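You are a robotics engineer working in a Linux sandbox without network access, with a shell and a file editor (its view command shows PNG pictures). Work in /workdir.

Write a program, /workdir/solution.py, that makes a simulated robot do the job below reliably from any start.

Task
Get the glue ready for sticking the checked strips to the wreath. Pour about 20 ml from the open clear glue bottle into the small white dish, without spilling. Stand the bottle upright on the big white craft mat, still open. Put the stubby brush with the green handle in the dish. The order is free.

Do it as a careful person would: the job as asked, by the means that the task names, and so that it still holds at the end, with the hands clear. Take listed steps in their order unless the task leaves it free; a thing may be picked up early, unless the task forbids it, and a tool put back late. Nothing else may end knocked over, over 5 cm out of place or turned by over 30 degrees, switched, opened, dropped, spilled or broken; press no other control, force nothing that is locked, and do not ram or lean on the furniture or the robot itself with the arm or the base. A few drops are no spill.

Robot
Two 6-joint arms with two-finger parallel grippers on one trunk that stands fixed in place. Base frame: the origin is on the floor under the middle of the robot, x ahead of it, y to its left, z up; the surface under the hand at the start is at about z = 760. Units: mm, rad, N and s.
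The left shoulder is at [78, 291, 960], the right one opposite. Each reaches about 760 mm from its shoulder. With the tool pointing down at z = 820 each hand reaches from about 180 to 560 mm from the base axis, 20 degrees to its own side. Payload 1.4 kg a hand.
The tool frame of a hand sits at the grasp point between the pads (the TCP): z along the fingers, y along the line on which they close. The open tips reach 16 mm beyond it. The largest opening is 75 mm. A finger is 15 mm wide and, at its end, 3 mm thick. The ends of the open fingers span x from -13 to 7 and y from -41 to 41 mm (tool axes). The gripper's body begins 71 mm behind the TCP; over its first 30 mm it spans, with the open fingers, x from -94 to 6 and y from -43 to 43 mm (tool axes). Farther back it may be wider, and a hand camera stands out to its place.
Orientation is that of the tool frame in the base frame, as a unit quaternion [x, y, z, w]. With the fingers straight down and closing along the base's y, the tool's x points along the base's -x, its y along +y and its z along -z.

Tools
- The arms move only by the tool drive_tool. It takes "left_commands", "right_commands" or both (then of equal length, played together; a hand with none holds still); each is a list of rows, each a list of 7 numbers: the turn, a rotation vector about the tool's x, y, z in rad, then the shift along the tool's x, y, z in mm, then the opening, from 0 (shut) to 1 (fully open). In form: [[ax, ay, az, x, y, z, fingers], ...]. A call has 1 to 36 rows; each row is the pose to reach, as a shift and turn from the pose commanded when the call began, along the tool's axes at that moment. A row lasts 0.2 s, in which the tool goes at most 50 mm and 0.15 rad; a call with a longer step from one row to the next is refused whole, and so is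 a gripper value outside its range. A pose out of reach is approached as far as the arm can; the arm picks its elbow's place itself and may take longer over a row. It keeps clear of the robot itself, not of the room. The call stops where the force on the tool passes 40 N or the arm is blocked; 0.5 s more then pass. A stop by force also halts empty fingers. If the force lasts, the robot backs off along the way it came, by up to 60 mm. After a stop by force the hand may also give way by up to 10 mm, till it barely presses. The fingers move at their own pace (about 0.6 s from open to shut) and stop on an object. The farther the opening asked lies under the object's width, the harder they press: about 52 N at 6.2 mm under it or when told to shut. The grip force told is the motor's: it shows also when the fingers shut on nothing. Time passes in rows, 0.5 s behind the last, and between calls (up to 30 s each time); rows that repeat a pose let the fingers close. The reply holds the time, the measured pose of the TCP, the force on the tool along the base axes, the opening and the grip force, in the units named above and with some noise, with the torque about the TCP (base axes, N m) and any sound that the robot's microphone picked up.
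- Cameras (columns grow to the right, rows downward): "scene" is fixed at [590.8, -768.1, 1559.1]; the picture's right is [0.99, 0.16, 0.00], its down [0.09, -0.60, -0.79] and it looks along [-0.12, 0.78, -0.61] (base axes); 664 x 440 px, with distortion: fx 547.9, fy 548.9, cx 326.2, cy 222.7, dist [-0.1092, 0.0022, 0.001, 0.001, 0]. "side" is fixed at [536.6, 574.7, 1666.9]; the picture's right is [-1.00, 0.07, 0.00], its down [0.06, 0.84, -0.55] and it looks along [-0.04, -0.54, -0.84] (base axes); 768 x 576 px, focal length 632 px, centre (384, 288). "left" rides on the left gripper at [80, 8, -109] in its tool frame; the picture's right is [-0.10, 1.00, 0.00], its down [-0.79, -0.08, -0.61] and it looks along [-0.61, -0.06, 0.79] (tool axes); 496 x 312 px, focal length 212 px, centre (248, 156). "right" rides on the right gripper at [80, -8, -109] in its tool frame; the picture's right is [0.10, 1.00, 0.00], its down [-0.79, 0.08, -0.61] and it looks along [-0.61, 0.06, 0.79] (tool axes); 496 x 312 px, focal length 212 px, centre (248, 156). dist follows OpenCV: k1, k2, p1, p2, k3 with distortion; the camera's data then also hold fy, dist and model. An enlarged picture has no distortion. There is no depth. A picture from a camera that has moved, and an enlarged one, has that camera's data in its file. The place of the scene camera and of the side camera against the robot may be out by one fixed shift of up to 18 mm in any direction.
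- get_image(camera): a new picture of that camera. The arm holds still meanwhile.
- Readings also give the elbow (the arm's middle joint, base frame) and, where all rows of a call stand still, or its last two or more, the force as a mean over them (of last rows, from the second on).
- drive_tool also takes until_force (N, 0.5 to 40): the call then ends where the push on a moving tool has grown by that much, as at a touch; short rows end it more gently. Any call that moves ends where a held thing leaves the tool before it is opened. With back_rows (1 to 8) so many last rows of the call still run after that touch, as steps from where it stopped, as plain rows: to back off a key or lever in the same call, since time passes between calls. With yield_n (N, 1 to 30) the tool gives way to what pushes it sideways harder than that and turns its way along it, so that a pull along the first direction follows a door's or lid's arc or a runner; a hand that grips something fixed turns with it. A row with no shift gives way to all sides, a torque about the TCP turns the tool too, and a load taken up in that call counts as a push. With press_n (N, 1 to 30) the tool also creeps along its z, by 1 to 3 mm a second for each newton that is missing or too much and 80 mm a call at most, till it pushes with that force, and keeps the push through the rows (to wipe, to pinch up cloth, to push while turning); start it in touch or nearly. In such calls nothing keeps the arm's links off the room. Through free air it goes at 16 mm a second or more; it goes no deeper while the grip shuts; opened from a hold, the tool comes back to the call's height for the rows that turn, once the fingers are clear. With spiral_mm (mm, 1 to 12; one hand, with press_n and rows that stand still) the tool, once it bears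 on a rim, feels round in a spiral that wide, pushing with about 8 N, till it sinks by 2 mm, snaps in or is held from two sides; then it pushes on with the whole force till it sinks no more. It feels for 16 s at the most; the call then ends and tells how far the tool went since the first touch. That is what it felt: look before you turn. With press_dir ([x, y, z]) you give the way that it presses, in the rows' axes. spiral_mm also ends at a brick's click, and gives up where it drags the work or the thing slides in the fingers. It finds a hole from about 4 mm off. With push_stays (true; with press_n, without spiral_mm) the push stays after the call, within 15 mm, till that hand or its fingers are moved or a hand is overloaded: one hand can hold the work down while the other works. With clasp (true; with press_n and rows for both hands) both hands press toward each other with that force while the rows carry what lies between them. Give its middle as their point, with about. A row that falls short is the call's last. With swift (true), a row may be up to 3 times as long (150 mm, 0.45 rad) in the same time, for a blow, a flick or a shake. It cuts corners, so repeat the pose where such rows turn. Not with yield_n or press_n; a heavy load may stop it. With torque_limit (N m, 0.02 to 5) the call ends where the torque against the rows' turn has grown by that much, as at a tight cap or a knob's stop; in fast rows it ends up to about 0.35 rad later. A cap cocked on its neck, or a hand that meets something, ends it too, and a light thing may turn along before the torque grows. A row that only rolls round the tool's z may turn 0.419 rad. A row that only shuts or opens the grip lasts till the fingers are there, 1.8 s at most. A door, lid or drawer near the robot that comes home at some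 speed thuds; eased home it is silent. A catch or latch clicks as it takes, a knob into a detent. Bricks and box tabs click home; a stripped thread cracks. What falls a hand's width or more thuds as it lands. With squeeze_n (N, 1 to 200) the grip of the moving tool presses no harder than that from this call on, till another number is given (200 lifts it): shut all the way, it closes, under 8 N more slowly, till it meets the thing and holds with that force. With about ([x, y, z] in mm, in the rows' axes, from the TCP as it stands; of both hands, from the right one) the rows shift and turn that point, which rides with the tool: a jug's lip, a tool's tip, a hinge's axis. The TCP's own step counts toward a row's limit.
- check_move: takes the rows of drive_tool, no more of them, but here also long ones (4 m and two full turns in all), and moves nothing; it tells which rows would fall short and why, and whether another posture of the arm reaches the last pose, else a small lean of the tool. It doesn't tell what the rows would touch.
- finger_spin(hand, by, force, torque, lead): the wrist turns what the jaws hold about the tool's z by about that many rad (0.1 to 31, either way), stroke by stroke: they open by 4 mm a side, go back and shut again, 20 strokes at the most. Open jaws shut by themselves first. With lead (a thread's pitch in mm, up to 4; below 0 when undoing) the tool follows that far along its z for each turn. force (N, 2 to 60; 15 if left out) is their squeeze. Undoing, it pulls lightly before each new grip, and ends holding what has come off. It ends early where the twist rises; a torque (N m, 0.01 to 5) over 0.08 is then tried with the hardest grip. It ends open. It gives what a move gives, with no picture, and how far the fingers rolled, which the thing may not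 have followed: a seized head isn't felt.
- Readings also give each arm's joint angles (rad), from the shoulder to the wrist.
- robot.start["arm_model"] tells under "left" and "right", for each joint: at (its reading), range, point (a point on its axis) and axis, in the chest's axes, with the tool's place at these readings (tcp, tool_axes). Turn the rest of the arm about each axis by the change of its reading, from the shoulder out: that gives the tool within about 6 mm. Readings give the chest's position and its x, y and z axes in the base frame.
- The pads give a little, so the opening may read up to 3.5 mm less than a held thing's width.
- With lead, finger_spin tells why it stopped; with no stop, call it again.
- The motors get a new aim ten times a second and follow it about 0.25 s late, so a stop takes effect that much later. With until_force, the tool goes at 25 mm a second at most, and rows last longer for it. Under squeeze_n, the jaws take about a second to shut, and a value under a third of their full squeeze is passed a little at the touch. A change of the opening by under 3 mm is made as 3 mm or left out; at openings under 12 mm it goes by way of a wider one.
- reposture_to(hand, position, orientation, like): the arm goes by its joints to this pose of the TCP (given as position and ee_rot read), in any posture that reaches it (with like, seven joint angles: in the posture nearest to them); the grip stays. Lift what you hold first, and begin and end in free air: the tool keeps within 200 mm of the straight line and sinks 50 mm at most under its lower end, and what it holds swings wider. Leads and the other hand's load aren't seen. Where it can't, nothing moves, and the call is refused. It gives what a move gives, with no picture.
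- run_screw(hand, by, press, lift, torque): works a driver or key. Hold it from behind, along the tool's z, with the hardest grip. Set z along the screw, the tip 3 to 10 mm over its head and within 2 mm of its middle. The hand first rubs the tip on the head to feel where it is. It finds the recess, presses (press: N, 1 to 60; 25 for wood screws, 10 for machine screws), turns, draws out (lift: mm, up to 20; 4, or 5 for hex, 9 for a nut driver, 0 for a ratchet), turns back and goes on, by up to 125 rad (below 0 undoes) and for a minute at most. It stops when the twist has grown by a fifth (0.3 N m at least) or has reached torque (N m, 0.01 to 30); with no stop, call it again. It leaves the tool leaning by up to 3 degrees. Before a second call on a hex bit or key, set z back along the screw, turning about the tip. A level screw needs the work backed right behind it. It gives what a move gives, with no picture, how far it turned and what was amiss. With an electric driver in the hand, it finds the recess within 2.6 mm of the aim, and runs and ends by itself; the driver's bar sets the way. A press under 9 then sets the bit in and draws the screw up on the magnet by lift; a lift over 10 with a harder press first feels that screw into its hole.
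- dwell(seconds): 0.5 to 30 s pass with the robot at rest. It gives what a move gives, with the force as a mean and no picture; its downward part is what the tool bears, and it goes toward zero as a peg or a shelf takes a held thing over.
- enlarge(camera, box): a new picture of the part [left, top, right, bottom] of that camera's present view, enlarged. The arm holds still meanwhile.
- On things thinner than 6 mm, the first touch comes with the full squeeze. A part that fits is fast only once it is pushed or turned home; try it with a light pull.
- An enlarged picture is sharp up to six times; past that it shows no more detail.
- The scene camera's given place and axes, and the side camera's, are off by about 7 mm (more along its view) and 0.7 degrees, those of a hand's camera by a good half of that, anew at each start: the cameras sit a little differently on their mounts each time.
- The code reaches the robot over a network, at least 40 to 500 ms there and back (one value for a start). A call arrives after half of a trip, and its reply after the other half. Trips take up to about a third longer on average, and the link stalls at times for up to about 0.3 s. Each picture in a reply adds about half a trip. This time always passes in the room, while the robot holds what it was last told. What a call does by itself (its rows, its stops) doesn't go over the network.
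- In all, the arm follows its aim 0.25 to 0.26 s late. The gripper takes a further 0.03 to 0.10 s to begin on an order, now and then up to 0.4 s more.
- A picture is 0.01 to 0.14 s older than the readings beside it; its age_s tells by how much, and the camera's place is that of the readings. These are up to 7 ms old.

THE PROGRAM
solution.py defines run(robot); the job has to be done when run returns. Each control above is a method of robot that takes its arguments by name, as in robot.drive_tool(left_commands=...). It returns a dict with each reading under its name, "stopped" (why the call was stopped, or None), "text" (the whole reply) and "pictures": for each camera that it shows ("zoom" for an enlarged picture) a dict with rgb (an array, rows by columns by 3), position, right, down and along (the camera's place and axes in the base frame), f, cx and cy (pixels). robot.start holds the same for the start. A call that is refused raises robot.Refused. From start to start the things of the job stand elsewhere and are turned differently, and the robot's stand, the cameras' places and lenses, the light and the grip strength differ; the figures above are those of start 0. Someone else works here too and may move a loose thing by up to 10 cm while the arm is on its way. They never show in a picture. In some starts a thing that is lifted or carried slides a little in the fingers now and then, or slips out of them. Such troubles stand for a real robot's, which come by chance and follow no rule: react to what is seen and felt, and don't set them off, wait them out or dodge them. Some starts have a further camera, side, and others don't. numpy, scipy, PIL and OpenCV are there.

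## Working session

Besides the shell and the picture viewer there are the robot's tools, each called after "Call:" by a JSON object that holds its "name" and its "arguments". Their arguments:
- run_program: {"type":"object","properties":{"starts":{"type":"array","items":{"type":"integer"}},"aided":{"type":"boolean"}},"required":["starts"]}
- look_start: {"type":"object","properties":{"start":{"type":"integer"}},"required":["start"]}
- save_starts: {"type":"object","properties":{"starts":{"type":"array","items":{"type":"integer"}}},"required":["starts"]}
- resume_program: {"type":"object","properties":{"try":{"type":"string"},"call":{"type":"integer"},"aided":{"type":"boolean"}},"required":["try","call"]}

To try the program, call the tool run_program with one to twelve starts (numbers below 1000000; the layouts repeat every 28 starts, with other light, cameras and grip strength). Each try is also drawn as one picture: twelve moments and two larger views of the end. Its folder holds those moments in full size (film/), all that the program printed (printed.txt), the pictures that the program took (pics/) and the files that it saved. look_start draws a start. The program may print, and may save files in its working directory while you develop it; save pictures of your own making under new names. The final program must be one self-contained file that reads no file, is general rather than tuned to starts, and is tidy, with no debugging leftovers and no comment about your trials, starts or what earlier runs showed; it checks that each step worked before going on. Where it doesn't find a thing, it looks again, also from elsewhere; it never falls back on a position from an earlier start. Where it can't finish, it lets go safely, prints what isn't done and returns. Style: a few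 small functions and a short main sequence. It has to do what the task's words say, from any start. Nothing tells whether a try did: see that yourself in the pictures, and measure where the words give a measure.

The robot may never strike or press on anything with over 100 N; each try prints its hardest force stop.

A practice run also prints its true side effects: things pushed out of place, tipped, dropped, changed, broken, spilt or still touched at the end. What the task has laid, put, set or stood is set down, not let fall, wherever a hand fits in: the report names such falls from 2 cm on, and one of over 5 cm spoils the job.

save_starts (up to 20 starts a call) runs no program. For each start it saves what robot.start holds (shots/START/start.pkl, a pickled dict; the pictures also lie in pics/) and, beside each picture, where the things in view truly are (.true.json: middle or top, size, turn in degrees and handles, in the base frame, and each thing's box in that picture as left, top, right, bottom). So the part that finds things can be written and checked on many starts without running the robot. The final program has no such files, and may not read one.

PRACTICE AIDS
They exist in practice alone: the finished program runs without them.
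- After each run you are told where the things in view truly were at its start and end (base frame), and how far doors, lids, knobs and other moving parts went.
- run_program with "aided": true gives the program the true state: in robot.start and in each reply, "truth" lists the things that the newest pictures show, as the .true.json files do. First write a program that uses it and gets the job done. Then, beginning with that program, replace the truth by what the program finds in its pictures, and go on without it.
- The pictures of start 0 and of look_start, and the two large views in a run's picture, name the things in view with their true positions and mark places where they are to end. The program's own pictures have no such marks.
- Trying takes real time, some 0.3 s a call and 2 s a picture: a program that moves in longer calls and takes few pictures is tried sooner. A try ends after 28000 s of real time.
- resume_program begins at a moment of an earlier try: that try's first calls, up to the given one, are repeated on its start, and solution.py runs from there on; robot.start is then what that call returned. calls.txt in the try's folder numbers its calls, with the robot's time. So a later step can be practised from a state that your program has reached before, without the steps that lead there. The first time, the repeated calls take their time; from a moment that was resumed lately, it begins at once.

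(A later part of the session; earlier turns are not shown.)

```bash
cd /workdir && cat dev.py mk.sh lg.sh dv.py ed.py w3.py w5.py u2.py
```

```text
# ---- development logging
import time as _time, traceback as _tb, builtins as _bi, re as _re
np.set_printoptions(precision=1, suppress=True, linewidth=200)
_log = []
def _l(*a, end='\n'): _log.append(' '.join(map(str, a)) + end)
def print(*a): _bi.print(*a); _l(*a)
class _Spy:
    def __init__(s, robot): s._r = robot; s.start = robot.start; s.n = 0; s.Refused = robot.Refused; s.t = 0; s.last = {}
    def __getattr__(s, name):
        def call(**kw):
            r = getattr(s._r, name)(**kw); s.n += 1; s.t = r.get('time', s.t)
            if name == 'drive_tool':
                side = [k for k in kw if k.endswith('_commands')][0][:-9]
                extra = [l for l in r['text'].split('\n') if l and not l.startswith(('left_', 'right_', 'chest', 'time', 'right joints', 'left joints'))]
                extra = [_re.sub(r'stopped in row (\d+) .*changed by as much.*', r'STOP\1', e).replace('hand out of reach, approached as far as the arm can', 'LIMIT') for e in extra]
                _l(f"{s.n} t{s.t:.0f} {side[0]} {len(kw[side+'_commands'])}r", np.array(r[side+'_position']).round().astype(int), 'F', np.array(r[side+'_ft_force']).round().astype(int), 'w', r[side+'_gripper_width'], *[f'{k[:5]}={v}' for k, v in kw.items() if 'commands' not in k], *[e[:200] for e in extra], end='')
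            else:
                tr = {t['name']: t for t in r.get('truth', [])}
                now = {n: f"{n.split()[-1]}{np.array(tr[n]['centre']).astype(int)}/{tr[n]['yaw']:.0f}/{tr[n]['tilt']}" for n in ('tacky glue bottle', 'glue dish', 'stubby brush', 'glue bottle cap', 'craft mat') if n in tr}
                _l(f"{s.n} {name} {kw.get('camera')}", *[v for n, v in now.items() if s.last.get(n) != v or name == 'enlarge' and 'cap' not in n]); s.last.update(now)
            return r
        return call
_play = Arm.play
def _p(s, poses, **kw):
    try: return _play(s, poses, **kw)
    finally: _l(' err', (origin(s.pose) - origin(poses[-1])).round().astype(int), f"{np.degrees(Rotation.from_matrix(s.pose[:3,:3].T@poses[-1][:3,:3]).magnitude()):.1f}d")
Arm.play = _p
def _d(f): return 'None' if f is None else f"{origin(f)} lean{np.degrees(f[:2,2])} yaw{np.degrees(np.arctan2(f[1,0],f[0,0])):.0f}"
def _wrap(name, show):
    fn = globals()[name]
    def w(*a, **k):
        out = fn(*a, **k); _l('>', name, show(out, *a)); return out
    w.__name__ = name; globals()[name] = w
_wrap('locate', lambda o, p, ol, g, *a: f"{ol.__name__[:-8]} {o[1]:.2f} {_d(o[0])}")
_wrap('find_brush', lambda o, *a: f"{o[1]:.2f} {_d(o[0])}")
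_wrap('find_mat', lambda o, *a: f"{o[1]:.2f} {_d(o[0])}")
_wrap('gauge', lambda o, *a: f'{o[0]:.2f} {o[1]:.1f}')
_wrap('measure_glue', lambda o, *a: f'{o:.1f} ml')
_wrap('check_hold', lambda o, arm, *a: f'{o} grip at {origin(arm.hold)} pitch {np.degrees(np.arcsin(-arm.hold[2,2])):.1f}')
_wrap('brush_is_in_dish', lambda o, *a: f'{o}')
_wrap('bottle_is_on_mat', lambda o, b: f"{o} inside {(MAT_SIZE / 2 - np.abs(origin(inv(b.things['mat']) @ b.things['bottle'])[:2])).min():.0f}")
_wrap('plan_bottle', lambda o, *a: f"{o[0].side} pitch {np.degrees(np.arcsin(-o[1][2,2])):.0f} camup {o[1][2,0]>0} {None if o[2] is None else origin(o[2])}")
FINDERS.update(brush=(find_brush, FINDERS['brush'][1]), mat=(find_mat, FINDERS['mat'][1]))
_tip = tip_bottle
def tip_bottle(b, a, pour, tilts):
    if 1 < len(tilts) < 40: _l('> tip', pour, f'{max(tilts):.1f} x{sum(np.array(tilts)==max(tilts))}')
    return _tip(b, a, pour, tilts)
_sight = Bench.sight
def _s(s, arm, name, reach):
    o = _sight(s, arm, name, reach); _l('> offset', s.offset, f'view {s.view(arm, name, arm.pose[None])[0]:.2f}'); return o
Bench.sight = _s
_hover = Bench.hover
def _h(s, arm, name, ways, body, cost=0):
    k = _hover(s, arm, name, ways, body, cost); _l('> hover', name, arm.side, k, PINCHES[k] if name == 'brush' else '', 'ease', s.ease(arm, s.place(name) @ ways[k], body)); return k
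Bench.hover = _h
_run = run
def run(robot):
    spy = _Spy(robot)
    def zoom(name, r, half):
        for camn in ('side', 'scene'):
            c = spy.start['pictures'].get(camn); T = {t['name']: t for t in r.get('truth', [])}
            if c is None or name not in T: continue
            u, v = project(c, np.array(T[name]['centre'])); H, W = c['rgb'].shape[:2]; h = half * H / 440; w = h * W / H
            u = np.clip(u, w, W - w); v = np.clip(v, h, H - h); _l('zoom', name)
            spy.enlarge(camera=camn, box=[int(u - w), int(v - h), int(u + w), int(v + h)])
    try:
        zoom('tacky glue bottle', robot.start, 37)
        _run(spy)
        if 'truth' in robot.start:
            r = spy.get_image(camera='scene'); zoom('tacky glue bottle', r, 37); zoom('glue dish', r, 37)
    except Exception: print(_tb.format_exc())
    open('log.txt', 'w').write(_re.sub(r' +', ' ', ''.join(_log)).replace('[ ', '[').replace(' ]', ']').replace(' lean[0. 0.]', ''))
#!/bin/bash
cd /workdir; cat src/[a-e]_*.py > sol.py; cat sol.py dev.py > solution.py
#!/bin/bash
# lg.sh RUN_START [from-pattern] [n]
f=$(ls -d runs/$1*)/printed.txt
awk -v p="${2:-.}" '$0~p{f=1} f' $f | sed -E 's/ lean\[0\. 0\.\]//; s/ yaw-?0 / /; s/stopped in row ([0-9]+) \((left|right) hand\): the force on the tool changed.* err/STOP\1 err/; s/ +/ /g; s/\[ /[/g; s/ \]/]/g; s/get_image //' | cut -c1-170 | head -${3:-200}
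from sol import *
from geo import cam
from truth import truth,start
from sheet import sheet
import glob,time,sys
np.set_printoptions(precision=2,suppress=True,linewidth=170)
def pics(run):
    d=glob.glob(f'/workdir/runs/{run}*')[0]
    calls=[int(l.split()[0]) for l in open(d+'/calls.txt') if 'get_image' in l or 'enlarge' in l]
    return dict(zip(calls,sorted(f for f in glob.glob(d+'/pics/*.png') if '/000_' not in f)))
def rp(run,i): return cam(pics(run)[i])
def sp(s,c='scene'): return cam(f'/workdir/shots/{s}/pics/000_{c}.png')
def rgbtop(c,h=2): return np.nan_to_num(sample(c['rgb'][...,::-1].astype(np.float32),project(c,GROUND+h*Z))).astype(np.uint8)
def px(p): return tuple(((np.array(p[:2])-GROUND[0,0,:2])/2)[::-1].astype(int).tolist())
def tilt(F): return np.degrees(F[:2,2])
def draw(pic,outline,F,k=2,text=''):
    im=cv2.resize(pic['rgb'][...,::-1].copy(),None,fx=k,fy=k,interpolation=cv2.INTER_CUBIC)
    e=(inv(F)@[*pic['position'],1])[:3];away=np.array([[norm(e[:2])]])
    r,h,a=np.concatenate([np.broadcast_arrays(*p,away)[:3] for p in outline(away,e[2])],-1)
    for u in project(pic,carry(F,(r[...,None]*bearing(a+np.arctan2(e[1],e[0]))+h[...,None]*Z)[0])): cv2.circle(im,tuple(((u+.5)*k-.5).round().astype(int).tolist()),1,(0,0,255),-1)
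    cv2.putText(im,text,(4,im.shape[0]-8),0,.5,(0,255,0),1)
    return im
def sub(f,a,b):
    f='/workdir/src/'+f;s=open(f).read();assert s.count(a)==1,(s.count(a),a);open(f,'w').write(s.replace(a,b))
def redo(f,start,end,new):
    f='/workdir/src/'+f;s=open(f).read();i=s.index(start);j=s.index(end,i+1) if end else len(s);open(f,'w').write(s[:i]+new+s[j:])
from dv import *
ims=[]
for run in sys.argv[1:]:
    fs=sorted(glob.glob(glob.glob(f'runs/{run}*')[0]+'/pics/*zoom.png'));n=len(fs)//3
    row=[]
    for f in fs:
        im=cv2.imread(f);h,w=im.shape[:2];im=im[:,(w-h)//2:(w+h)//2];im=cv2.resize(im,(300,300),interpolation=cv2.INTER_AREA);cv2.putText(im,run[4:]+' '+f.split('/')[-1][:3],(4,16),0,.5,(0,0,255),1);row.append(im)
    row+=[np.zeros_like(row[0])]*(6-len(row));ims.append(np.hstack(row))
cv2.imwrite('v/w3.png',np.vstack(ims))
from dv import *
import re
def level(pic,guess):
    F,sc=locate(pic,bottle_outline,guess,(40,40,0))
    e=(inv(F)@[*pic['position'],1])[:3];a=np.arctan2(e[1],e[0])
    hs=np.arange(0,75,.1)
    def unwrap(r,angs): return sample(pic['rgb'].astype(np.float32),project(pic,carry(F,(r*bearing(a+np.radians(angs))[None]+hs[:,None,None]*Z).reshape(-1,3)))).reshape(len(hs),-1,3)
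    return sc,np.hstack([unwrap(21.3,np.arange(140,220,1.)),unwrap(22.6,np.arange(-20,20,1.))])[::-1]
ims=[]
for run in sys.argv[1:]:
    L=open(glob.glob(f'runs/{run}*')[0]+'/printed.txt').read()
    Z_=re.findall(r'(\d+) enlarge \w+ bottle\[([^]]*)\]',L)[:4]
    for c,p in Z_:
        p=np.array(p.split(),float);sc,im=level(rp(run,int(c)),at([p[0],p[1],TABLE]))
        im=np.clip(np.nan_to_num(im)*230/np.nanpercentile(im,95),0,255).astype(np.uint8)[...,::-1].copy()
        for h in range(10,75,5): cv2.line(im,(0,750-h*10),(8,750-h*10),(0,0,255));cv2.putText(im,str(h),(10,754-h*10),0,.4,(0,0,255),1)
        cv2.putText(im,f'{run[9:]}:{c} {sc:.2f}',(2,14),0,.45,(0,255,0),1);ims.append(im)
cv2.imwrite('v/w5.png',np.hstack(ims))
from dv import *
for camn in sys.argv[1:]:
 for s in range(40):
    c=sp(s,camn);T=truth(s);out=f'{camn} {s:2d}';t=time.time()
    for n,o in(('tacky glue bottle',bottle_outline),('glue dish',dish_outline)):
        F,sc=locate(c,o,at([450,0,TABLE]),(360,560,0));out+=f" {sc:.2f} {(origin(F)[:2]-T[n]['centre'][:2]).round().astype(int)}".ljust(18)
    b,sc=find_brush(c);U=T['stubby brush']
    out+=f" br {sc:.2f} {norm((b@[17.8,0,0,1])[:2]-U['centre'][:2]):3.0f}" if sc else ' no brush   '
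    cp=T.get('glue bottle cap');caps=find_caps(c)
    if cp: out+=f" cap {look_up(distance_from(caps),np.array(cp['centre'])):4.0f} {look_up(distance_from(find_clutter(c)),np.array(cp['centre'])):3.0f}"
    m,sc=find_mat(c);M=T['craft mat'];out+=f" mat {sc:.2f} {(origin(m)[:2]-M['centre'][:2]).round()} {(np.degrees(np.arctan2(m[1,0],m[0,0]))-M['yaw']+90)%180-90:.0f} {M['centre'][:2]}"
    print(out,round(time.time()-t,1),flush=True)
```

```bash
cd /workdir && ./mk.sh && sed -i 's/printed.txt/log.txt/' lg.sh w5.py && (timeout 550 python u2.py scene > v/u2_scene.txt 2>&1 & timeout 550 python u2.py side > v/u2_side.txt 2>&1; wait); cut -c1-120 v/u2_scene.txt; cut -c1-120 v/u2_side.txt
```

```text
scene  0 0.83 [19 10]      1.09 [19 10]      br 0.99  23 cap   10   0 mat 1.27 [25.  4.] -2 [783.0, 52.0] 4.3
scene  1 0.75 [ -8 -21]    1.07 [ -7 -21]    br 0.84  21 cap    9   0 mat 1.43 [ -3. -24.] 0 [783.0, 52.0] 4.2
scene  2 0.83 [21  2]      1.00 [20 -1]      br 0.90  20 cap   12   0 mat 1.11 [23. -4.] -2 [733.0, 52.0] 4.2
scene  3 0.87 [8 4]        1.07 [12 -3]      br 0.94  11 mat 1.06 [20. -5.] -1 [764.0, 273.0] 4.5
scene  4 0.75 [  8 -19]    1.07 [  9 -14]    br 0.89  23 cap  230   2 mat 0.94 [ 15. -12.] 0 [733.0, 52.0] 4.6
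scene  5 0.76 [ 3 -7]      1.00 [ 10 -13]    br 0.99   8 cap    0   0 mat 0.82 [ 11. -38.] -2 [733.0, 102.0] 4.4
scene  6 0.68 [13 -1]      1.11 [14  0]      br 0.90  13 cap    6   0 mat 1.57 [17. -4.] 0 [783.0, 52.0] 4.4
scene  7 0.59 [-6 21]      1.16 [-3 19]      br 0.82  17 cap   16  10 mat 0.82 [-1.  6.] -2 [733.0, 2.0] 5.0
scene  8 0.83 [-13   1]    1.12 [-11  -2]    br 0.94  14 cap    2   0 mat 1.19 [ -7. -18.] -2 [683.0, 2.0] 4.4
scene  9 0.81 [ 1 -2]      1.28 [ 7 -7]      br 0.99   4 cap    0   0 mat 1.10 [2. 4.] 1 [446.0, 520.0] 4.3
scene 10 0.80 [ 3 -1]      1.28 [ 6 -4]      br 0.85   4 cap    0   0 mat 1.05 [13. -6.] 0 [683.0, 2.0] 2.9
scene 11 0.74 [14 34]      1.16 [12 23]      br 0.95  29 cap   26   0 mat 1.02 [15. 34.] 0 [733.0, 2.0] 3.4
scene 12 0.80 [-5 -1]      0.95 [-2 -7]      br 0.96   5 cap    0   0 mat 0.85 [  1. -16.] 0 [783.0, 52.0] 4.0
scene 13 0.89 [-18  11]    1.02 [-16  17]    br 0.85  30 cap   13   0 mat 0.98 [-9. -4.] -2 [733.0, 52.0] 4.4
scene 14 0.79 [-6 -2]      0.93 [-5 -6]      br 0.83   9 cap    0   0 mat 1.48 [ -3. -10.] -2 [783.0, 102.0] 3.7
scene 15 0.70 [ 13 -21]    1.08 [ 12 -23]    br 0.83  28 cap   38   7 mat 1.03 [ 21. -24.] 0 [783.0, 52.0] 3.6
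scene 16 0.88 [19 -8]      1.17 [ 17 -12]    br 0.90  19 cap    8   0 mat 1.02 [ 19. -20.] -2 [733.0, 52.0] 3.7
scene 17 0.65 [ -1 -12]    1.13 [ 1 -9]      br 0.88  15 cap    2   0 mat 1.23 [  7. -10.] 0 [733.0, 102.0] 3.7
scene 18 0.75 [-3 -3]      0.89 [-10  -8]    br 0.05   4 cap  215   0 mat 1.06 [-115. 1009.] 1 [591.0, -517.0] 3.3
scene 19 0.62 [ 16 -12]    0.99 [ 21 -17]    br 0.84  19 mat 1.52 [ 28. -21.] -1 [764.0, 273.0] 3.5
scene 20 0.76 [0 8]        1.14 [0 6]        br 0.94   8 cap   74   0 mat 1.49 [3. 4.] 0 [733.0, 52.0] 3.4
scene 21 0.66 [124 230]    1.20 [-4 -9]      br 0.94  12 mat 0.78 [ -3. -15.] -1 [591.0, -517.0] 3.7
scene 22 0.75 [ -6 -11]    1.12 [ -9 -13]    br 0.94  11 mat 1.13 [  0. -13.] -1 [764.0, 273.0] 3.5
scene 23 0.84 [ -1 -26]    1.10 [  0 -36]    br 0.89  28 cap   12   2 mat 1.30 [ -1. -30.] 0 [733.0, 2.0] 3.6
scene 24 0.90 [-1 -9]      1.13 [ -1 -10]    br 1.01   9 cap    2   0 mat 1.01 [ 6. -8.] -1 [446.0, 520.0] 3.4
scene 25 0.86 [ 7 -2]      1.09 [ 7 -3]      br 1.02   5 cap    0   0 mat 1.40 [11.  2.] 0 [733.0, 102.0] 3.2
scene 26 0.82 [20  0]      1.23 [18 -3]      br 0.94  21 cap    8   0 mat 1.07 [ 21. -10.] 0 [683.0, 102.0] 4.5
scene 27 0.79 [ 1 10]      1.11 [2 9]        br 0.89   5 cap  217   0 mat 1.29 [ 3. 12.] -1 [517.0, 520.0] 4.3
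scene 28 0.75 [-17  14]    0.94 [-21  22]    br 0.97  31 cap    6   0 mat 1.02 [-11.  20.] 0 [783.0, 52.0] 3.9
scene 29 0.68 [-24  -9]    1.09 [-27  -9]    br 0.79  25 cap   15  10 mat 1.13 [-19. -16.] 0 [783.0, 52.0] 4.1
scene 30 0.75 [13  6]      1.10 [12  3]      no brush    cap    6   0 mat 1.34 [15.  4.] 0 [733.0, 52.0] 4.3
scene 31 0.86 [  0 -12]    1.11 [  0 -15]    br 0.96  13 mat 0.72 [ 16. -13.] -1 [764.0, 273.0] 3.8
scene 32 0.86 [0 1]        1.11 [-3  2]      br 0.98   2 cap    0   0 mat 1.33 [ 3. -4.] 0 [733.0, 52.0] 3.7
scene 33 0.56 [-125  241]  1.17 [-14  19]    br 0.72  23 cap  527   0 mat 1.29 [-17.  38.] 0 [733.0, 102.0] 3.5
scene 34 0.64 [-11  -9]    1.11 [-10  -8]    br 1.01  25 cap    7   0 mat 1.55 [-7. -8.] -2 [783.0, 52.0] 4.2
scene 35 0.60 [ 6 -3]      1.17 [ 5 -5]      br 0.91  11 cap    2   0 mat 1.39 [11. -2.] 0 [733.0, 2.0] 4.2
scene 36 0.88 [11  1]      1.16 [13  2]      br 0.93  12 cap    2   0 mat 0.97 [ 21. -14.] -2 [683.0, 2.0] 4.6
scene 37 0.88 [21 -2]      1.29 [23 -3]      br 0.99  21 cap    8   0 mat 1.21 [30. -4.] -1 [446.0, 520.0] 4.6
scene 38 0.80 [15 -1]      1.18 [14 -4]      br 0.95  15 cap    8   0 mat 1.07 [21. -2.] 0 [683.0, 2.0] 4.0
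scene 39 0.91 [  6 -18]    1.09 [  8 -21]    br 0.91  16 cap    4   0 mat 1.20 [ 11. -42.] -2 [733.0, 2.0] 3.7
side  0 0.82 [11 10]      1.24 [7 6]        br 0.94  11 cap    6   0 mat 1.25 [13.  4.] 0 [783.0, 52.0] 4.7
side  1 0.80 [ 0 -1]      1.23 [ 1 -1]      br 1.02   6 cap    0   0 mat 1.25 [5. 0.] 0 [783.0, 52.0] 4.7
side  2 0.92 [ 5 -2]      1.23 [ 4 -1]      br 0.93   3 cap    0   0 mat 0.71 [11. -8.] 0 [733.0, 52.0] 4.9
side  3 0.89 [ 0 12]      1.13 [0 9]        br 0.97  10 mat 1.58 [ 0. 11.] -1 [764.0, 273.0] 3.6
side  4 0.83 [12 -3]      1.01 [9 2]        br 0.97  10 cap    0   0 mat 1.20 [15. -4.] -2 [733.0, 52.0] 4.1
side  5 0.80 [-1 -3]      1.20 [-2 -1]      br 0.95   6 cap    0   0 mat 0.94 [ 3. -2.] 0 [733.0, 102.0] 3.8
side  6 0.91 [-3  3]      1.19 [-2  0]      br 0.92   4 cap    0   0 mat 0.99 [1. 0.] 0 [783.0, 52.0] 4.9
side  7 0.90 [  6 -11]    1.21 [  9 -13]    br 1.01  12 cap    0   0 mat 0.74 [ 11. -26.] -2 [733.0, 2.0] 5.0
side  8 0.63 [ 7 21]      1.17 [ 5 18]      br 0.97  21 cap   15   0 mat 1.22 [13. 14.] 0 [683.0, 2.0] 4.2
side  9 0.93 [-11   6]    1.28 [-13   9]    br 1.02  15 cap    3   0 mat 0.75 [2. 8.] -1 [446.0, 520.0] 4.3
side 10 0.84 [11 -9]      1.26 [10 -8]      br 1.02  13 cap    6   0 mat 1.53 [ 17. -10.] 0 [683.0, 2.0] 3.5
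side 11 0.92 [ 2 -6]      1.27 [ 0 -9]      br 0.95   6 cap    0   0 mat 0.73 [  7. -22.] -2 [733.0, 2.0] 4.3
side 12 0.84 [-1 -1]      1.10 [ 2 -3]      br 0.93   3 cap    0   0 mat 1.18 [  5. -20.] -2 [783.0, 52.0] 3.9
side 13 0.90 [-2 -1]      1.21 [ 0 -3]      br 0.94   5 cap    0   0 mat 0.80 [ 3. -4.] 0 [733.0, 52.0] 4.4
side 14 0.94 [-10   2]    1.10 [-9 -2]      br 0.93  12 cap  160  13 mat 1.53 [-7. -6.] 0 [783.0, 102.0] 4.8
side 15 1.00 [ 1 -9]      1.16 [  0 -11]    br 0.93   8 cap    0   0 mat 0.71 [  5. -28.] -2 [783.0, 52.0] 5.1
side 16 0.85 [11  8]      1.27 [9 4]        br 0.95   7 cap    4   0 mat 1.00 [15.  8.] 0 [733.0, 52.0] 5.0
side 17 0.91 [  7 -16]    1.18 [  9 -17]    br 0.93  15 cap    4   0 mat 0.99 [ 11. -30.] -2 [733.0, 102.0] 4.9
side 18 0.58 [-3  1]      1.10 [-2  0]      br 0.71   7 cap  215   0 mat 0.97 [-3. -7.] -1 [591.0, -517.0] 3.0
side 19 0.80 [ 8 -4]      1.21 [13 -5]      br 0.94  10 mat 0.91 [24. -5.] -1 [764.0, 273.0] 3.4
side 20 1.07 [24 -4]      1.20 [24 -6]      br 1.02  23 cap   16   0 mat 1.09 [ 23. -16.] -2 [733.0, 52.0] 4.8
side 21 0.47 [ 84 286]    1.25 [ 4 -1]      br 0.93   6 mat 1.18 [ 1. -7.] -1 [591.0, -517.0] 4.6
side 22 0.83 [-2 -7]      1.10 [-5 -9]      br 0.95   6 mat 1.46 [ 4. -9.] -1 [764.0, 273.0] 4.6
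side 23 0.83 [-1  6]      1.28 [0 4]        br 0.99   2 cap    0   0 mat 1.48 [3. 2.] 0 [733.0, 2.0] 4.8
side 24 0.93 [  7 -13]    1.30 [  7 -14]    br 1.01  12 cap    3   0 mat 0.64 [ 22. -16.] -1 [446.0, 520.0] 4.9
side 25 0.74 [ 3 30]      1.18 [-1 25]      br 0.94  23 cap   24   0 mat 1.47 [ 3. 22.] 0 [733.0, 102.0] 4.8
side 26 0.77 [16 16]      1.34 [18 13]      br 0.66  22 cap   13   0 mat 1.12 [21. 14.] 0 [683.0, 102.0] 4.0
side 27 0.97 [1 2]        1.18 [2 1]        br 0.98   1 cap    0   0 mat 1.36 [7. 4.] -1 [517.0, 520.0] 5.3
side 28 0.80 [  3 -10]    1.17 [  3 -10]    br 0.91  12 cap  222   2 mat 0.88 [  9. -16.] 0 [783.0, 52.0] 3.8
side 29 0.94 [-8 -9]      1.13 [-7 -9]      br 1.01  16 cap    3   0 mat 0.90 [-3. -8.] 0 [783.0, 52.0] 3.2
side 30 0.88 [1 2]        1.18 [0 3]        br 0.97   5 cap    0   0 mat 0.95 [7. 0.] -2 [733.0, 52.0] 4.6
side 31 0.90 [ -8 -12]    1.18 [ -4 -11]    br 0.97   8 mat 1.12 [  4. -13.] -1 [764.0, 273.0] 4.3
side 32 0.80 [24  5]      1.30 [25  6]      br 1.00  25 cap   14   0 mat 0.96 [31.  0.] 0 [733.0, 52.0] 4.9
side 33 0.96 [ 11 -19]    1.08 [ 14 -25]    br 0.96  20 cap    8   0 mat 1.39 [ 11. -18.] 0 [733.0, 102.0] 4.4
side 34 0.84 [ -7 -21]    1.12 [-10 -24]    br 0.95  20 cap    6   0 mat 1.48 [ -7. -24.] 0 [783.0, 52.0] 4.3
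side 35 0.95 [-6 -3]      1.06 [-7 -1]      br 1.01   7 cap    0   0 mat 1.42 [-1. -2.] 0 [733.0, 2.0] 4.9
side 36 0.96 [11 -7]      1.11 [ 9 -6]      br 0.96  10 cap    2   0 mat 1.29 [ 17. -14.] -2 [683.0, 2.0] 4.3
side 37 0.83 [-11  10]    1.12 [-9  9]      br 0.98  16 cap    3   0 mat 1.43 [-6. 12.] -1 [446.0, 520.0] 3.4
side 38 0.86 [ 7 -5]      1.27 [10 -8]      br 0.93   8 cap    0   0 mat 0.88 [ 17. -26.] -2 [683.0, 2.0] 4.4
side 39 0.80 [18  2]      1.21 [16  3]      br 0.98  17 cap   10   0 mat 1.21 [23.  2.] 0 [733.0, 2.0] 3.9
```

Call:
{"name": "run_program", "arguments": {"starts": [3,9,18,4,21,0], "aided": true}}

```text
start 3: the program ran to its end; ended at 382 s after 157 calls; force stops 0; side effects: none; picture: runs/013_start3/film.png
truly, at the start (base frame, mm): tacky glue bottle middle [730.0, -48.0, 818.0], turned -96.0 degrees; glue dish middle [438.0, -5.0, 775.0], turned -127.0 degrees; craft mat middle [764.0, 273.0, 761.0], turned -45.0 degrees; stubby brush middle [579.0, -220.0, 767.0], turned 18.0 degrees; third clamp jaw middle [363.0, 270.0, 765.0], turned to -0.0 degrees (shut 0.0, open 34.0); spring clamp middle [377.0, 268.0, 765.0], turned 67.0 degrees; spring clamp middle [420.0, 235.0, 765.0], turned 21.0 degrees; fourth clamp jaw middle [411.0, 246.0, 765.0], turned to -0.0 degrees (shut 0.0, open 34.0); spring clamp middle [452.0, 175.0, 765.0], turned -30.0 degrees; spring clamp middle [342.0, 312.0, 765.0], turned 33.0 degrees; second clamp jaw middle [331.0, 321.0, 765.0], turned to -0.0 degrees (shut 0.0, open 34.0); fifth clamp jaw middle [455.0, 189.0, 765.0], turned to -0.0 degrees (shut 0.0, open 34.0); spring clamp middle [305.0, 345.0, 765.0], turned 55.0 degrees; first clamp jaw middle [292.0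, 350.0, 765.0], turned to -0.0 degrees (shut 0.0, open 34.0)
truly, at the end (base frame, mm): tacky glue bottle middle [531.0, 331.0, 820.0], turned 17.0 degrees; glue dish middle [436.0, -2.0, 775.0], turned -126.0 degrees; craft mat middle [765.0, 273.0, 761.0], turned -45.0 degrees; stubby brush middle [442.0, -8.0, 785.0], turned 134.0 degrees; wire wreath ring middle [247.0, 502.0, 767.0], turned -33.0 degrees; fabric strip middle [196.0, 744.0, 762.0], its own corners [[41.0, 566.0, 762.0], [394.0, 872.0, 760.0], [371.0, 907.0, 760.0], [13.0, 595.0, 765.0]], 100% lying open; first clamp jaw middle [292.0, 350.0, 765.0], turned to -0.0 degrees (shut 0.0, open 34.0); stringy fabric strip middle [274.0, 715.0, 762.0], its own corners [[107.0, 550.0, 760.0], [483.0, 831.0, 763.0], [460.0, 865.0, 761.0], [77.0, 579.0, 765.0]], 100% lying open; spring clamp middle [305.0, 345.0, 765.0], turned 55.0 degrees; fabric strip middle [174.0, 822.0, 762.0], its own corners [[24.0, 638.0, 762.0], [361.0, 967.0, 760.0], [333.0, 999.0, 760.0], [-5.0, 668.0, 760.0]], 100% lying open; second clamp jaw middle [331.0, 321.0, 765.0], turned to -0.0 degrees (shut 0.0, open 34.0)
truly, parts that move: third clamp jaw turns from 0 (shut) to 34 (open) degrees: -0 at the start, -0 to -0 on the way, -0 at the end; fourth clamp jaw turns from 0 (shut) to 34 (open) degrees: -0 at the start, -0 to -0 on the way, -0 at the end; second clamp jaw turns from 0 (shut) to 34 (open) degrees: -0 at the start, -0 to -0 on the way, -0 at the end; fifth clamp jaw turns from 0 (shut) to 34 (open) degrees: -0 at the start, -0 to -0 on the way, -0 at the end; first clamp jaw turns from 0 (shut) to 34 (open) degrees: -0 at the start, -0 to -0 on the way, -0 at the end; glue stick slides from 0 (shut) to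 60 (open) mm: 0 at the start, 0 to 0 on the way, 0 at the end; glue gun trigger turns from 0 (shut) to 17 (open) degrees: -0 at the start, -0 to -0 on the way, -0 at the end; glue gun switch slides from 0 (shut) to 6 (open) mm: -0 at the start, -0 to -0 on the way, -0 at the end
put_brush: the brush is not where it was seen
put_brush: the brush is not where it was seen
The dish holds about 19.1 ml of glue.

start 9: the program ran to its end; ended at 594 s after 181 calls; force stops 0; side effects: none; picture: runs/013_start9/film.png
truly, at the start (base frame, mm): tacky glue bottle middle [429.0, 190.0, 818.0], turned 32.0 degrees; glue dish middle [211.0, 163.0, 775.0], turned 33.0 degrees; craft mat middle [446.0, 520.0, 761.0], turned -45.0 degrees; stubby brush middle [338.0, 49.0, 767.0], turned -70.0 degrees; near fabric edge middle [363.0, 564.0, 771.0], its own corners [[344.0, 560.0, 764.0], [445.0, 390.0, 763.0], [478.0, 414.0, 765.0], [372.0, 575.0, 772.0]], 67% lying open; fifth clamp jaw middle [137.0, 436.0, 765.0], turned to -0.0 degrees (shut 0.0, open 34.0); glue bottle cap middle [375.0, -21.0, 779.0], turned -45.0 degrees; spring clamp middle [133.0, 423.0, 765.0], turned -30.0 degrees; check fabric middle [411.0, 581.0, 774.0], its own corners [[373.0, 575.0, 772.0], [478.0, 415.0, 767.0], [521.0, 414.0, 771.0], [427.0, 590.0, 779.0]], 48% lying open; thread tangle middle [500.0, 494.0, 764.0]; far fabric edge middle [454.0, 584.0, 773.0], its own corners [[427.0, 590.0, 780.0], [522.0, 415.0, 772.0], [547.0, 432.0, 766.0], [462.0, 593.0, 763.0]], 47% lying open; spring clamp middle [101.0, 483.0, 765.0], turned 21.0 degrees; loose thread middle [522.0, 506.0, 763.0]; fourth clamp jaw middle [93.0, 494.0, 765.0], turned to -0.0 degrees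 (shut 0.0, open 34.0); spring clamp middle [58.0, 516.0, 765.0], turned 67.0 degrees; third clamp jaw middle [45.0, 518.0, 765.0], turned to -0.0 degrees (shut 0.0, open 34.0)
truly, at the end (base frame, mm): tacky glue bottle middle [530.0, 307.0, 820.0], turned 38.0 degrees; glue dish middle [211.0, 163.0, 775.0], turned 33.0 degrees; craft mat middle [446.0, 520.0, 761.0], turned -45.0 degrees; stubby brush middle [201.0, 162.0, 785.0], turned 12.0 degrees; spring clamp middle [23.0, 559.0, 765.0], turned 33.0 degrees; second clamp jaw middle [13.0, 569.0, 765.0], turned to -0.0 degrees (shut 0.0, open 34.0); third clamp jaw middle [45.0, 518.0, 765.0], turned to -0.0 degrees (shut 0.0, open 34.0); spring clamp middle [-13.0, 593.0, 765.0], turned 55.0 degrees; first clamp jaw middle [-26.0, 597.0, 765.0], turned to -0.0 degrees (shut 0.0, open 34.0); spring clamp middle [58.0, 516.0, 765.0], turned 67.0 degrees; fourth clamp jaw middle [93.0, 494.0, 765.0], turned to -0.0 degrees (shut 0.0, open 34.0); spring clamp middle [101.0, 483.0, 765.0], turned 21.0 degrees; fifth clamp jaw middle [137.0, 436.0, 765.0], turned to -0.0 degrees (shut 0.0, open 34.0); spring clamp middle [133.0, 423.0, 765.0], turned -30.0 degrees; wire wreath ring middle [-71.0, 750.0, 767.0], turned -33.0 degrees; near fabric edge middle [363.0, 564.0, 771.0], its own corners [[344.0, 560.0, 764.0], [445.0, 390.0, 763.0], [478.0, 414.0, 765.0], [372.0, 575.0, 772.0]], 67% lying open
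truly, parts that move: fifth clamp jaw turns from 0 (shut) to 34 (open) degrees: -0 at the start, -0 to -0 on the way, -0 at the end; fourth clamp jaw turns from 0 (shut) to 34 (open) degrees: -0 at the start, -0 to -0 on the way, -0 at the end; third clamp jaw turns from 0 (shut) to 34 (open) degrees: -0 at the start, -0 to -0 on the way, -0 at the end; second clamp jaw turns from 0 (shut) to 34 (open) degrees: -0 at the start, -0 to -0 on the way, -0 at the end; first clamp jaw turns from 0 (shut) to 34 (open) degrees: -0 at the start, -0 to -0 on the way, -0 at the end; glue stick slides from 0 (shut) to 60 (open) mm: 0 at the start, 0 to 0 on the way, 0 at the end; glue gun trigger turns from 0 (shut) to 17 (open) degrees: -0 at the start, -0 to -0 on the way, -0 at the end; glue gun switch slides from 0 (shut) to 6 (open) mm: -0 at the start, -0 to -0 on the way, -0 at the end
pour_glue: the bottle is out of reach
pour_glue: the bottle is out of reach
pour_glue: the bottle is out of reach
pour_glue: the bottle is out of reach
pour_glue: the bottle is out of reach
Not done: pour glue
stand_bottle: the bottle is out of reach
stand_bottle: the bottle is out of reach
stand_bottle: the bottle is out of reach
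stand_bottle: the bottle is not on the mat
stand_bottle: the bottle is out of reach
Not done: stand bottle
The dish holds about 0.0 ml of glue.

start 18: the program ran to its end; ended at 692 s after 219 calls; force stops 0; side effects: none; picture: runs/013_start18/film.png
truly, at the start (base frame, mm): tacky glue bottle middle [149.0, -473.0, 818.0], turned 161.0 degrees; glue dish middle [348.0, -180.0, 775.0], turned 140.0 degrees; craft mat middle [591.0, -517.0, 761.0], turned -135.0 degrees; stubby brush middle [221.0, -410.0, 767.0], turned -160.0 degrees; glue bottle cap middle [50.0, -445.0, 779.0], turned -135.0 degrees; spring clamp middle [494.0, -204.0, 765.0], turned -120.0 degrees; fifth clamp jaw middle [507.0, -208.0, 765.0], turned to -0.0 degrees (shut 0.0, open 34.0); spring clamp middle [554.0, -172.0, 765.0], turned -69.0 degrees; fourth clamp jaw middle [565.0, -164.0, 765.0], turned to -0.0 degrees (shut 0.0, open 34.0); glue stick middle [159.0, -652.0, 774.0], slid to 0.0 (shut 0.0, open 60.0); clear ruler middle [337.0, -686.0, 763.0], turned -130.0 degrees; spring clamp middle [587.0, -129.0, 765.0], turned -23.0 degrees; near fabric edge middle [635.0, -433.0, 771.0], its own corners [[631.0, -415.0, 764.0], [461.0, -516.0, 763.0], [485.0, -548.0, 765.0], [646.0, -443.0, 772.0]], 67% lying open; third clamp jaw middle [588.0, -115.0, 765.0], turned to -0.0 degrees (shut 0.0, open 34.0); thread tangle middle [565.0, -571.0, 764.0]
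truly, at the end (base frame, mm): tacky glue bottle middle [149.0, -473.0, 818.0], turned 161.0 degrees; glue dish middle [347.0, -182.0, 775.0], turned 139.0 degrees; craft mat middle [591.0, -517.0, 761.0], turned -135.0 degrees; stubby brush middle [353.0, -175.0, 785.0], turned -124.0 degrees; glue bottle cap middle [50.0, -445.0, 779.0], turned -135.0 degrees; glue stick middle [159.0, -652.0, 774.0], slid to 0.0 (shut 0.0, open 60.0); glue gun switch middle [140.0, -743.0, 789.0], slid to -0.0 (shut 0.0, open 6.0); glue gun middle [215.0, -756.0, 774.0], turned -39.0 degrees; glue gun trigger middle [205.0, -737.0, 774.0], turned to -0.0 degrees (shut 0.0, open 17.0); sponge middle [-152.0, -873.0, 776.0]; clear ruler middle [337.0, -686.0, 763.0], turned -130.0 degrees
truly, parts that move: fifth clamp jaw turns from 0 (shut) to 34 (open) degrees: -0 at the start, -0 to -0 on the way, -0 at the end; fourth clamp jaw turns from 0 (shut) to 34 (open) degrees: -0 at the start, -0 to -0 on the way, -0 at the end; glue stick slides from 0 (shut) to 60 (open) mm: 0 at the start, 0 to 0 on the way, 0 at the end; third clamp jaw turns from 0 (shut) to 34 (open) degrees: -0 at the start, -0 to -0 on the way, -0 at the end; glue gun switch slides from 0 (shut) to 6 (open) mm: -0 at the start, -0 to -0 on the way, -0 at the end; glue gun trigger turns from 0 (shut) to 17 (open) degrees: -0 at the start, -0 to -0 on the way, -0 at the end; second clamp jaw turns from 0 (shut) to 34 (open) degrees: -0 at the start, -0 to -0 on the way, -0 at the end; first clamp jaw turns from 0 (shut) to 34 (open) degrees: -0 at the start, -0 to -0 on the way, -0 at the end
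pour_glue: the right arm was held up
pour_glue: the bottle is out of reach
pour_glue: the bottle is out of reach
pour_glue: the bottle is not where it was seen
pour_glue: the bottle is out of reach
Not done: pour glue
stand_bottle: the bottle is out of reach
stand_bottle: the bottle is out of reach
stand_bottle: the bottle is out of reach
stand_bottle: the bottle is out of reach
stand_bottle: the bottle is not where it was seen
Not done: stand bottle
put_brush: the brush is not where it was seen
The dish holds about 0.0 ml of glue.

start 4: the program ran to its end; ended at 232 s after 93 calls; force stops 0; side effects: none; picture: runs/013_start4/film.png
truly, at the start (base frame, mm): tacky glue bottle middle [358.0, -217.0, 818.0], turned -30.0 degrees; glue dish middle [425.0, 6.0, 775.0], turned 156.0 degrees; craft mat middle [733.0, 52.0, 761.0], turned -90.0 degrees; stubby brush middle [203.0, -148.0, 767.0], turned -94.0 degrees; glue bottle cap middle [300.0, -280.0, 779.0], turned -90.0 degrees; spring clamp middle [443.0, 205.0, 765.0], turned -75.0 degrees; glue stick middle [523.0, -348.0, 774.0], slid to 0.0 (shut 0.0, open 60.0); fifth clamp jaw middle [455.0, 212.0, 765.0], turned to -0.0 degrees (shut 0.0, open 34.0); spring clamp middle [463.0, 270.0, 765.0], turned -24.0 degrees; fourth clamp jaw middle [465.0, 283.0, 765.0], turned to -0.0 degrees (shut 0.0, open 34.0); glue gun middle [636.0, -382.0, 774.0], turned 6.0 degrees; spring clamp middle [456.0, 323.0, 765.0], turned 22.0 degrees; third clamp jaw middle [448.0, 334.0, 765.0], turned to -0.0 degrees (shut 0.0, open 34.0); glue gun trigger middle [616.0, -377.0, 774.0], turned to -0.0 degrees (shut 0.0, open 17.0); clear ruler middle [673.0, -247.0, 763.0], turned -85.0 degrees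; spring clamp middle [462.0, 379.0, 765.0], turned -12.0 degrees
truly, at the end (base frame, mm): tacky glue bottle middle [610.0, -131.0, 820.0], turned -7.0 degrees; glue dish middle [418.0, -2.0, 775.0], turned 154.0 degrees; craft mat middle [734.0, 52.0, 761.0], turned -90.0 degrees; stubby brush middle [427.0, -1.0, 785.0], turned -170.0 degrees
truly, parts that move: glue stick slides from 0 (shut) to 60 (open) mm: 0 at the start, 0 to 0 on the way, 0 at the end; fifth clamp jaw turns from 0 (shut) to 34 (open) degrees: -0 at the start, -0 to -0 on the way, -0 at the end; fourth clamp jaw turns from 0 (shut) to 34 (open) degrees: -0 at the start, -0 to -0 on the way, -0 at the end; third clamp jaw turns from 0 (shut) to 34 (open) degrees: -0 at the start, -0 to -0 on the way, -0 at the end; glue gun trigger turns from 0 (shut) to 17 (open) degrees: -0 at the start, -0 to -0 on the way, -0 at the end; second clamp jaw turns from 0 (shut) to 34 (open) degrees: -0 at the start, -0 to -0 on the way, -0 at the end; glue gun switch slides from 0 (shut) to 6 (open) mm: -0 at the start, -0 to -0 on the way, -0 at the end
The dish holds about 19.7 ml of glue.

start 21: the program ran to its end; ended at 299 s after 109 calls; force stops 0; side effects: none; picture: runs/013_start21/film.png
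truly, at the start (base frame, mm): tacky glue bottle middle [146.0, -470.0, 818.0], turned 3.0 degrees; glue dish middle [378.0, -195.0, 775.0], turned 105.0 degrees; craft mat middle [591.0, -517.0, 761.0], turned -135.0 degrees; stubby brush middle [206.0, -252.0, 767.0], turned -81.0 degrees; glue stick middle [159.0, -652.0, 774.0], slid to 0.0 (shut 0.0, open 60.0); glue gun middle [215.0, -756.0, 774.0], turned -39.0 degrees; glue gun switch middle [140.0, -743.0, 789.0], slid to -0.0 (shut 0.0, open 6.0); glue gun trigger middle [204.0, -737.0, 774.0], turned to -0.0 degrees (shut 0.0, open 17.0); clear ruler middle [337.0, -686.0, 763.0], turned -130.0 degrees
truly, at the end (base frame, mm): tacky glue bottle middle [377.0, -540.0, 820.0], turned -126.0 degrees; glue dish middle [378.0, -195.0, 775.0], turned 105.0 degrees; craft mat middle [591.0, -517.0, 761.0], turned -135.0 degrees; stubby brush middle [220.0, -191.0, 767.0], turned -90.0 degrees; glue bottle cap middle [49.0, -445.0, 779.0], turned -135.0 degrees; glue stick middle [159.0, -652.0, 774.0], slid to 0.0 (shut 0.0, open 60.0); glue gun middle [215.0, -756.0, 774.0], turned -39.0 degrees; glue gun trigger middle [204.0, -737.0, 774.0], turned to -0.0 degrees (shut 0.0, open 17.0); clear ruler middle [337.0, -686.0, 763.0], turned -130.0 degrees
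truly, parts that move: glue stick slides from 0 (shut) to 60 (open) mm: 0 at the start, 0 to 0 on the way, 0 at the end; glue gun switch slides from 0 (shut) to 6 (open) mm: -0 at the start, -0 to -0 on the way, -0 at the end; glue gun trigger turns from 0 (shut) to 17 (open) degrees: -0 at the start, -0 to -0 on the way, -0 at the end; fifth clamp jaw turns from 0 (shut) to 34 (open) degrees: -0 at the start, -0 to -0 on the way, -0 at the end; fourth clamp jaw turns from 0 (shut) to 34 (open) degrees: -0 at the start, -0 to -0 on the way, -0 at the end; third clamp jaw turns from 0 (shut) to 34 (open) degrees: -0 at the start, -0 to -0 on the way, -0 at the end; second clamp jaw turns from 0 (shut) to 34 (open) degrees: -0 at the start, -0 to -0 on the way, -0 at the end; first clamp jaw turns from 0 (shut) to 34 (open) degrees: -0 at the start, -0 to -0 on the way, -0 at the end
pour_glue: the bottle is not where it was seen
put_brush: the brush is out of reach
put_brush: the brush is out of reach
put_brush: the brush is out of reach
put_brush: the brush is out of reach
put_brush: the brush is not where it was seen
Not done: put brush
The dish holds about 22.2 ml of glue.

start 0: the program ran to its end; ended at 210 s after 94 calls; force stops 0; side effects: none; picture: runs/013_start0/film.png
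truly, at the start (base frame, mm): tacky glue bottle middle [399.0, -186.0, 818.0], turned 26.0 degrees; glue dish middle [399.0, 126.0, 775.0], turned 29.0 degrees; craft mat middle [783.0, 52.0, 761.0], turned -90.0 degrees; stubby brush middle [381.0, -19.0, 767.0], turned -60.0 degrees; glue bottle cap middle [350.0, -280.0, 779.0], turned -90.0 degrees; spring clamp middle [493.0, 205.0, 765.0], turned -75.0 degrees; fifth clamp jaw middle [505.0, 212.0, 765.0], turned to -0.0 degrees (shut 0.0, open 34.0); spring clamp middle [513.0, 270.0, 765.0], turned -24.0 degrees; fourth clamp jaw middle [515.0, 283.0, 765.0], turned to -0.0 degrees (shut 0.0, open 34.0); spring clamp middle [506.0, 323.0, 765.0], turned 22.0 degrees; third clamp jaw middle [498.0, 334.0, 765.0], turned to -0.0 degrees (shut 0.0, open 34.0); spring clamp middle [512.0, 379.0, 765.0], turned -12.0 degrees; second clamp jaw middle [511.0, 393.0, 765.0], turned to -0.0 degrees (shut 0.0, open 34.0); glue stick middle [573.0, -348.0, 774.0], slid to 0.0 (shut 0.0, open 60.0); spring clamp middle [510.0, 428.0, 765.0], turned 10.0 degrees; first clamp jaw middle [504.0, 441.0, 765.0], turned to -0.0 degrees (shut 0.0, open 34.0)
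truly, at the end (base frame, mm): tacky glue bottle middle [634.0, -154.0, 820.0], turned 40.0 degrees; glue dish middle [399.0, 125.0, 775.0], turned 29.0 degrees; craft mat middle [783.0, 52.0, 761.0], turned -90.0 degrees; stubby brush middle [392.0, 132.0, 785.0], turned -53.0 degrees
truly, parts that move: fifth clamp jaw turns from 0 (shut) to 34 (open) degrees: -0 at the start, -0 to -0 on the way, -0 at the end; fourth clamp jaw turns from 0 (shut) to 34 (open) degrees: -0 at the start, -0 to -0 on the way, -0 at the end; third clamp jaw turns from 0 (shut) to 34 (open) degrees: -0 at the start, -0 to -0 on the way, -0 at the end; second clamp jaw turns from 0 (shut) to 34 (open) degrees: -0 at the start, -0 to -0 on the way, -0 at the end; glue stick slides from 0 (shut) to 60 (open) mm: 0 at the start, 0 to 0 on the way, 0 at the end; first clamp jaw turns from 0 (shut) to 34 (open) degrees: -0 at the start, -0 to -0 on the way, -0 at the end; glue gun trigger turns from 0 (shut) to 17 (open) degrees: -0 at the start, -0 to -0 on the way, -0 at the end; glue gun switch slides from 0 (shut) to 6 (open) mm: -0 at the start, -0 to -0 on the way, -0 at the end
The dish holds about 19.1 ml of glue.
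```

```bash
cd /workdir && ./lg.sh 013_start9 . 75
```

```text
zoom tacky glue bottle
1 enlarge side bottle[429 190 818]/32/0 dish[211 163 775]/33/0 brush[338 49 767]/-70/0 cap[375 -21 779]/-45/0 mat[446 520 761]/-45/0
zoom tacky glue bottle
2 enlarge scene bottle[429 190 818]/32/0 dish[211 163 775]/33/0 brush[338 49 767]/-70/0 mat[446 520 761]/-45/0
3 t6 l 19r [-12 513 978] F [1 -1 -1] w 75.0 err [0 3 1] 0.7d
4 t7 r 5r [397 -298 934] F [0 0 -3] w 75.0 err [-1 0 -6] 1.0d
5 t12 r 19r [-11 -511 983] F [0 -3 3] w 75.0 err [1 -1 5] 0.5d
6 scene
> locate bottle 0.82 [786. 588. 760.] yaw0
> locate dish 1.28 [218. 156. 760.] yaw0
> find_mat 1.08 [468. 500. 760.] yaw-46
> plan_bottle left pitch 20 camup False [[320. 204. 760.]]
pour_glue: the bottle is out of reach
7 scene
> locate bottle 0.81 [786. 588. 760.] yaw0
> locate dish 1.28 [218. 156. 760.] yaw0
> find_mat 1.08 [464. 504. 760.] yaw-46
> plan_bottle left pitch 20 camup False [[320. 204. 760.]]
pour_glue: the bottle is out of reach
8 scene
> locate bottle 0.81 [786. 588. 760.] yaw0
> locate dish 1.27 [218. 156. 760.] yaw0
> find_mat 1.08 [464. 504. 760.] yaw-46
> plan_bottle left pitch 20 camup False [[320. 204. 760.]]
pour_glue: the bottle is out of reach
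9 scene
> locate bottle 0.82 [786. 588. 760.] yaw0
> locate dish 1.27 [218. 156. 760.] yaw0
> find_mat 1.08 [464. 504. 760.] yaw-46
10 side
> locate bottle 0.94 [418. 196. 760.] yaw0
> locate dish 1.29 [198. 172. 760.] yaw0
> find_mat 0.73 [448. 528. 760.] yaw-46
11 t44 l 11r [253 544 1052] F [-3 -3 -4] w 75.0 err [-2 -3 -3] 0.4d
12 left
> locate bottle 0.64 [802. 412. 760.] yaw0
> locate dish 0.51 [710. 428. 760.] yaw0
> find_mat 0.20 [764. 108. 760.] yaw4
13 t51 l 8r [369 361 1056] F [-6 0 -5] w 75.0 err [1 -2 1] 0.2d
14 left
> locate bottle 0.84 [410. 196. 760.] yaw0
> locate dish 0.70 [730. -180. 760.] yaw0
> find_mat 0.63 [412. 536. 760.] yaw-42
15 t57 l 8r [338 150 1054] F [-4 2 -4] w 75.0 err [2 1 0] 0.4d
16 left
> locate bottle 0.89 [426. 204. 760.] yaw0
> locate dish 0.57 [806. 380. 760.] yaw0
> find_mat 0.97 [504. -744. 760.] yaw-82
17 t67 l 24r [-12 512 976] F [-2 6 3] w 75.0 err [-1 2 -1] 0.3d
18 t70 r 11r [252 -547 1055] F [-2 2 -2] w 75.0 err [-3 -1 1] 0.7d
19 right
> locate bottle 0.59 [402. -384. 760.] yaw0
> locate dish 0.52 [450. -376. 760.] yaw0
> find_mat 0.50 [780. -412. 760.] yaw0
20 t78 r 8r [369 -363 1054] F [-7 0 -6] w 75.0 err [1 -1 0] 0.6d
21 right
> locate bottle 0.36 [762. -512. 760.] yaw0
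> locate dish 0.81 [630. 104. 760.] yaw0
> find_mat 0.56 [780. -424. 760.] yaw0
22 t83 r 8r [339 -148 1053] F [2 -1 1] w 75.0 err [3 1 -2] 0.7d
23 right
> locate bottle 0.66 [402. 212. 760.] yaw0
> locate dish 1.04 [182. 168. 760.] yaw0
> find_mat 0.59 [432. 532. 760.] yaw-46
24 t93 r 24r [-14 -512 980] F [0 -3 2] w 75.0 err [-2 -2 2] 0.5d
> plan_bottle left pitch 20 camup False [[320. 204. 760.]]
pour_glue: the bottle is out of reach
25 scene
> locate bottle 0.81 [786. 588. 760.] yaw0
> locate dish 1.28 [218. 156. 760.] yaw0
> find_mat 1.07 [464. 504. 760.] yaw-46
26 side
> locate bottle 0.94 [418. 196. 760.] yaw0
> locate dish 1.29 [198. 172. 760.] yaw0
> find_mat 0.75 [448. 528. 760.] yaw-46
```

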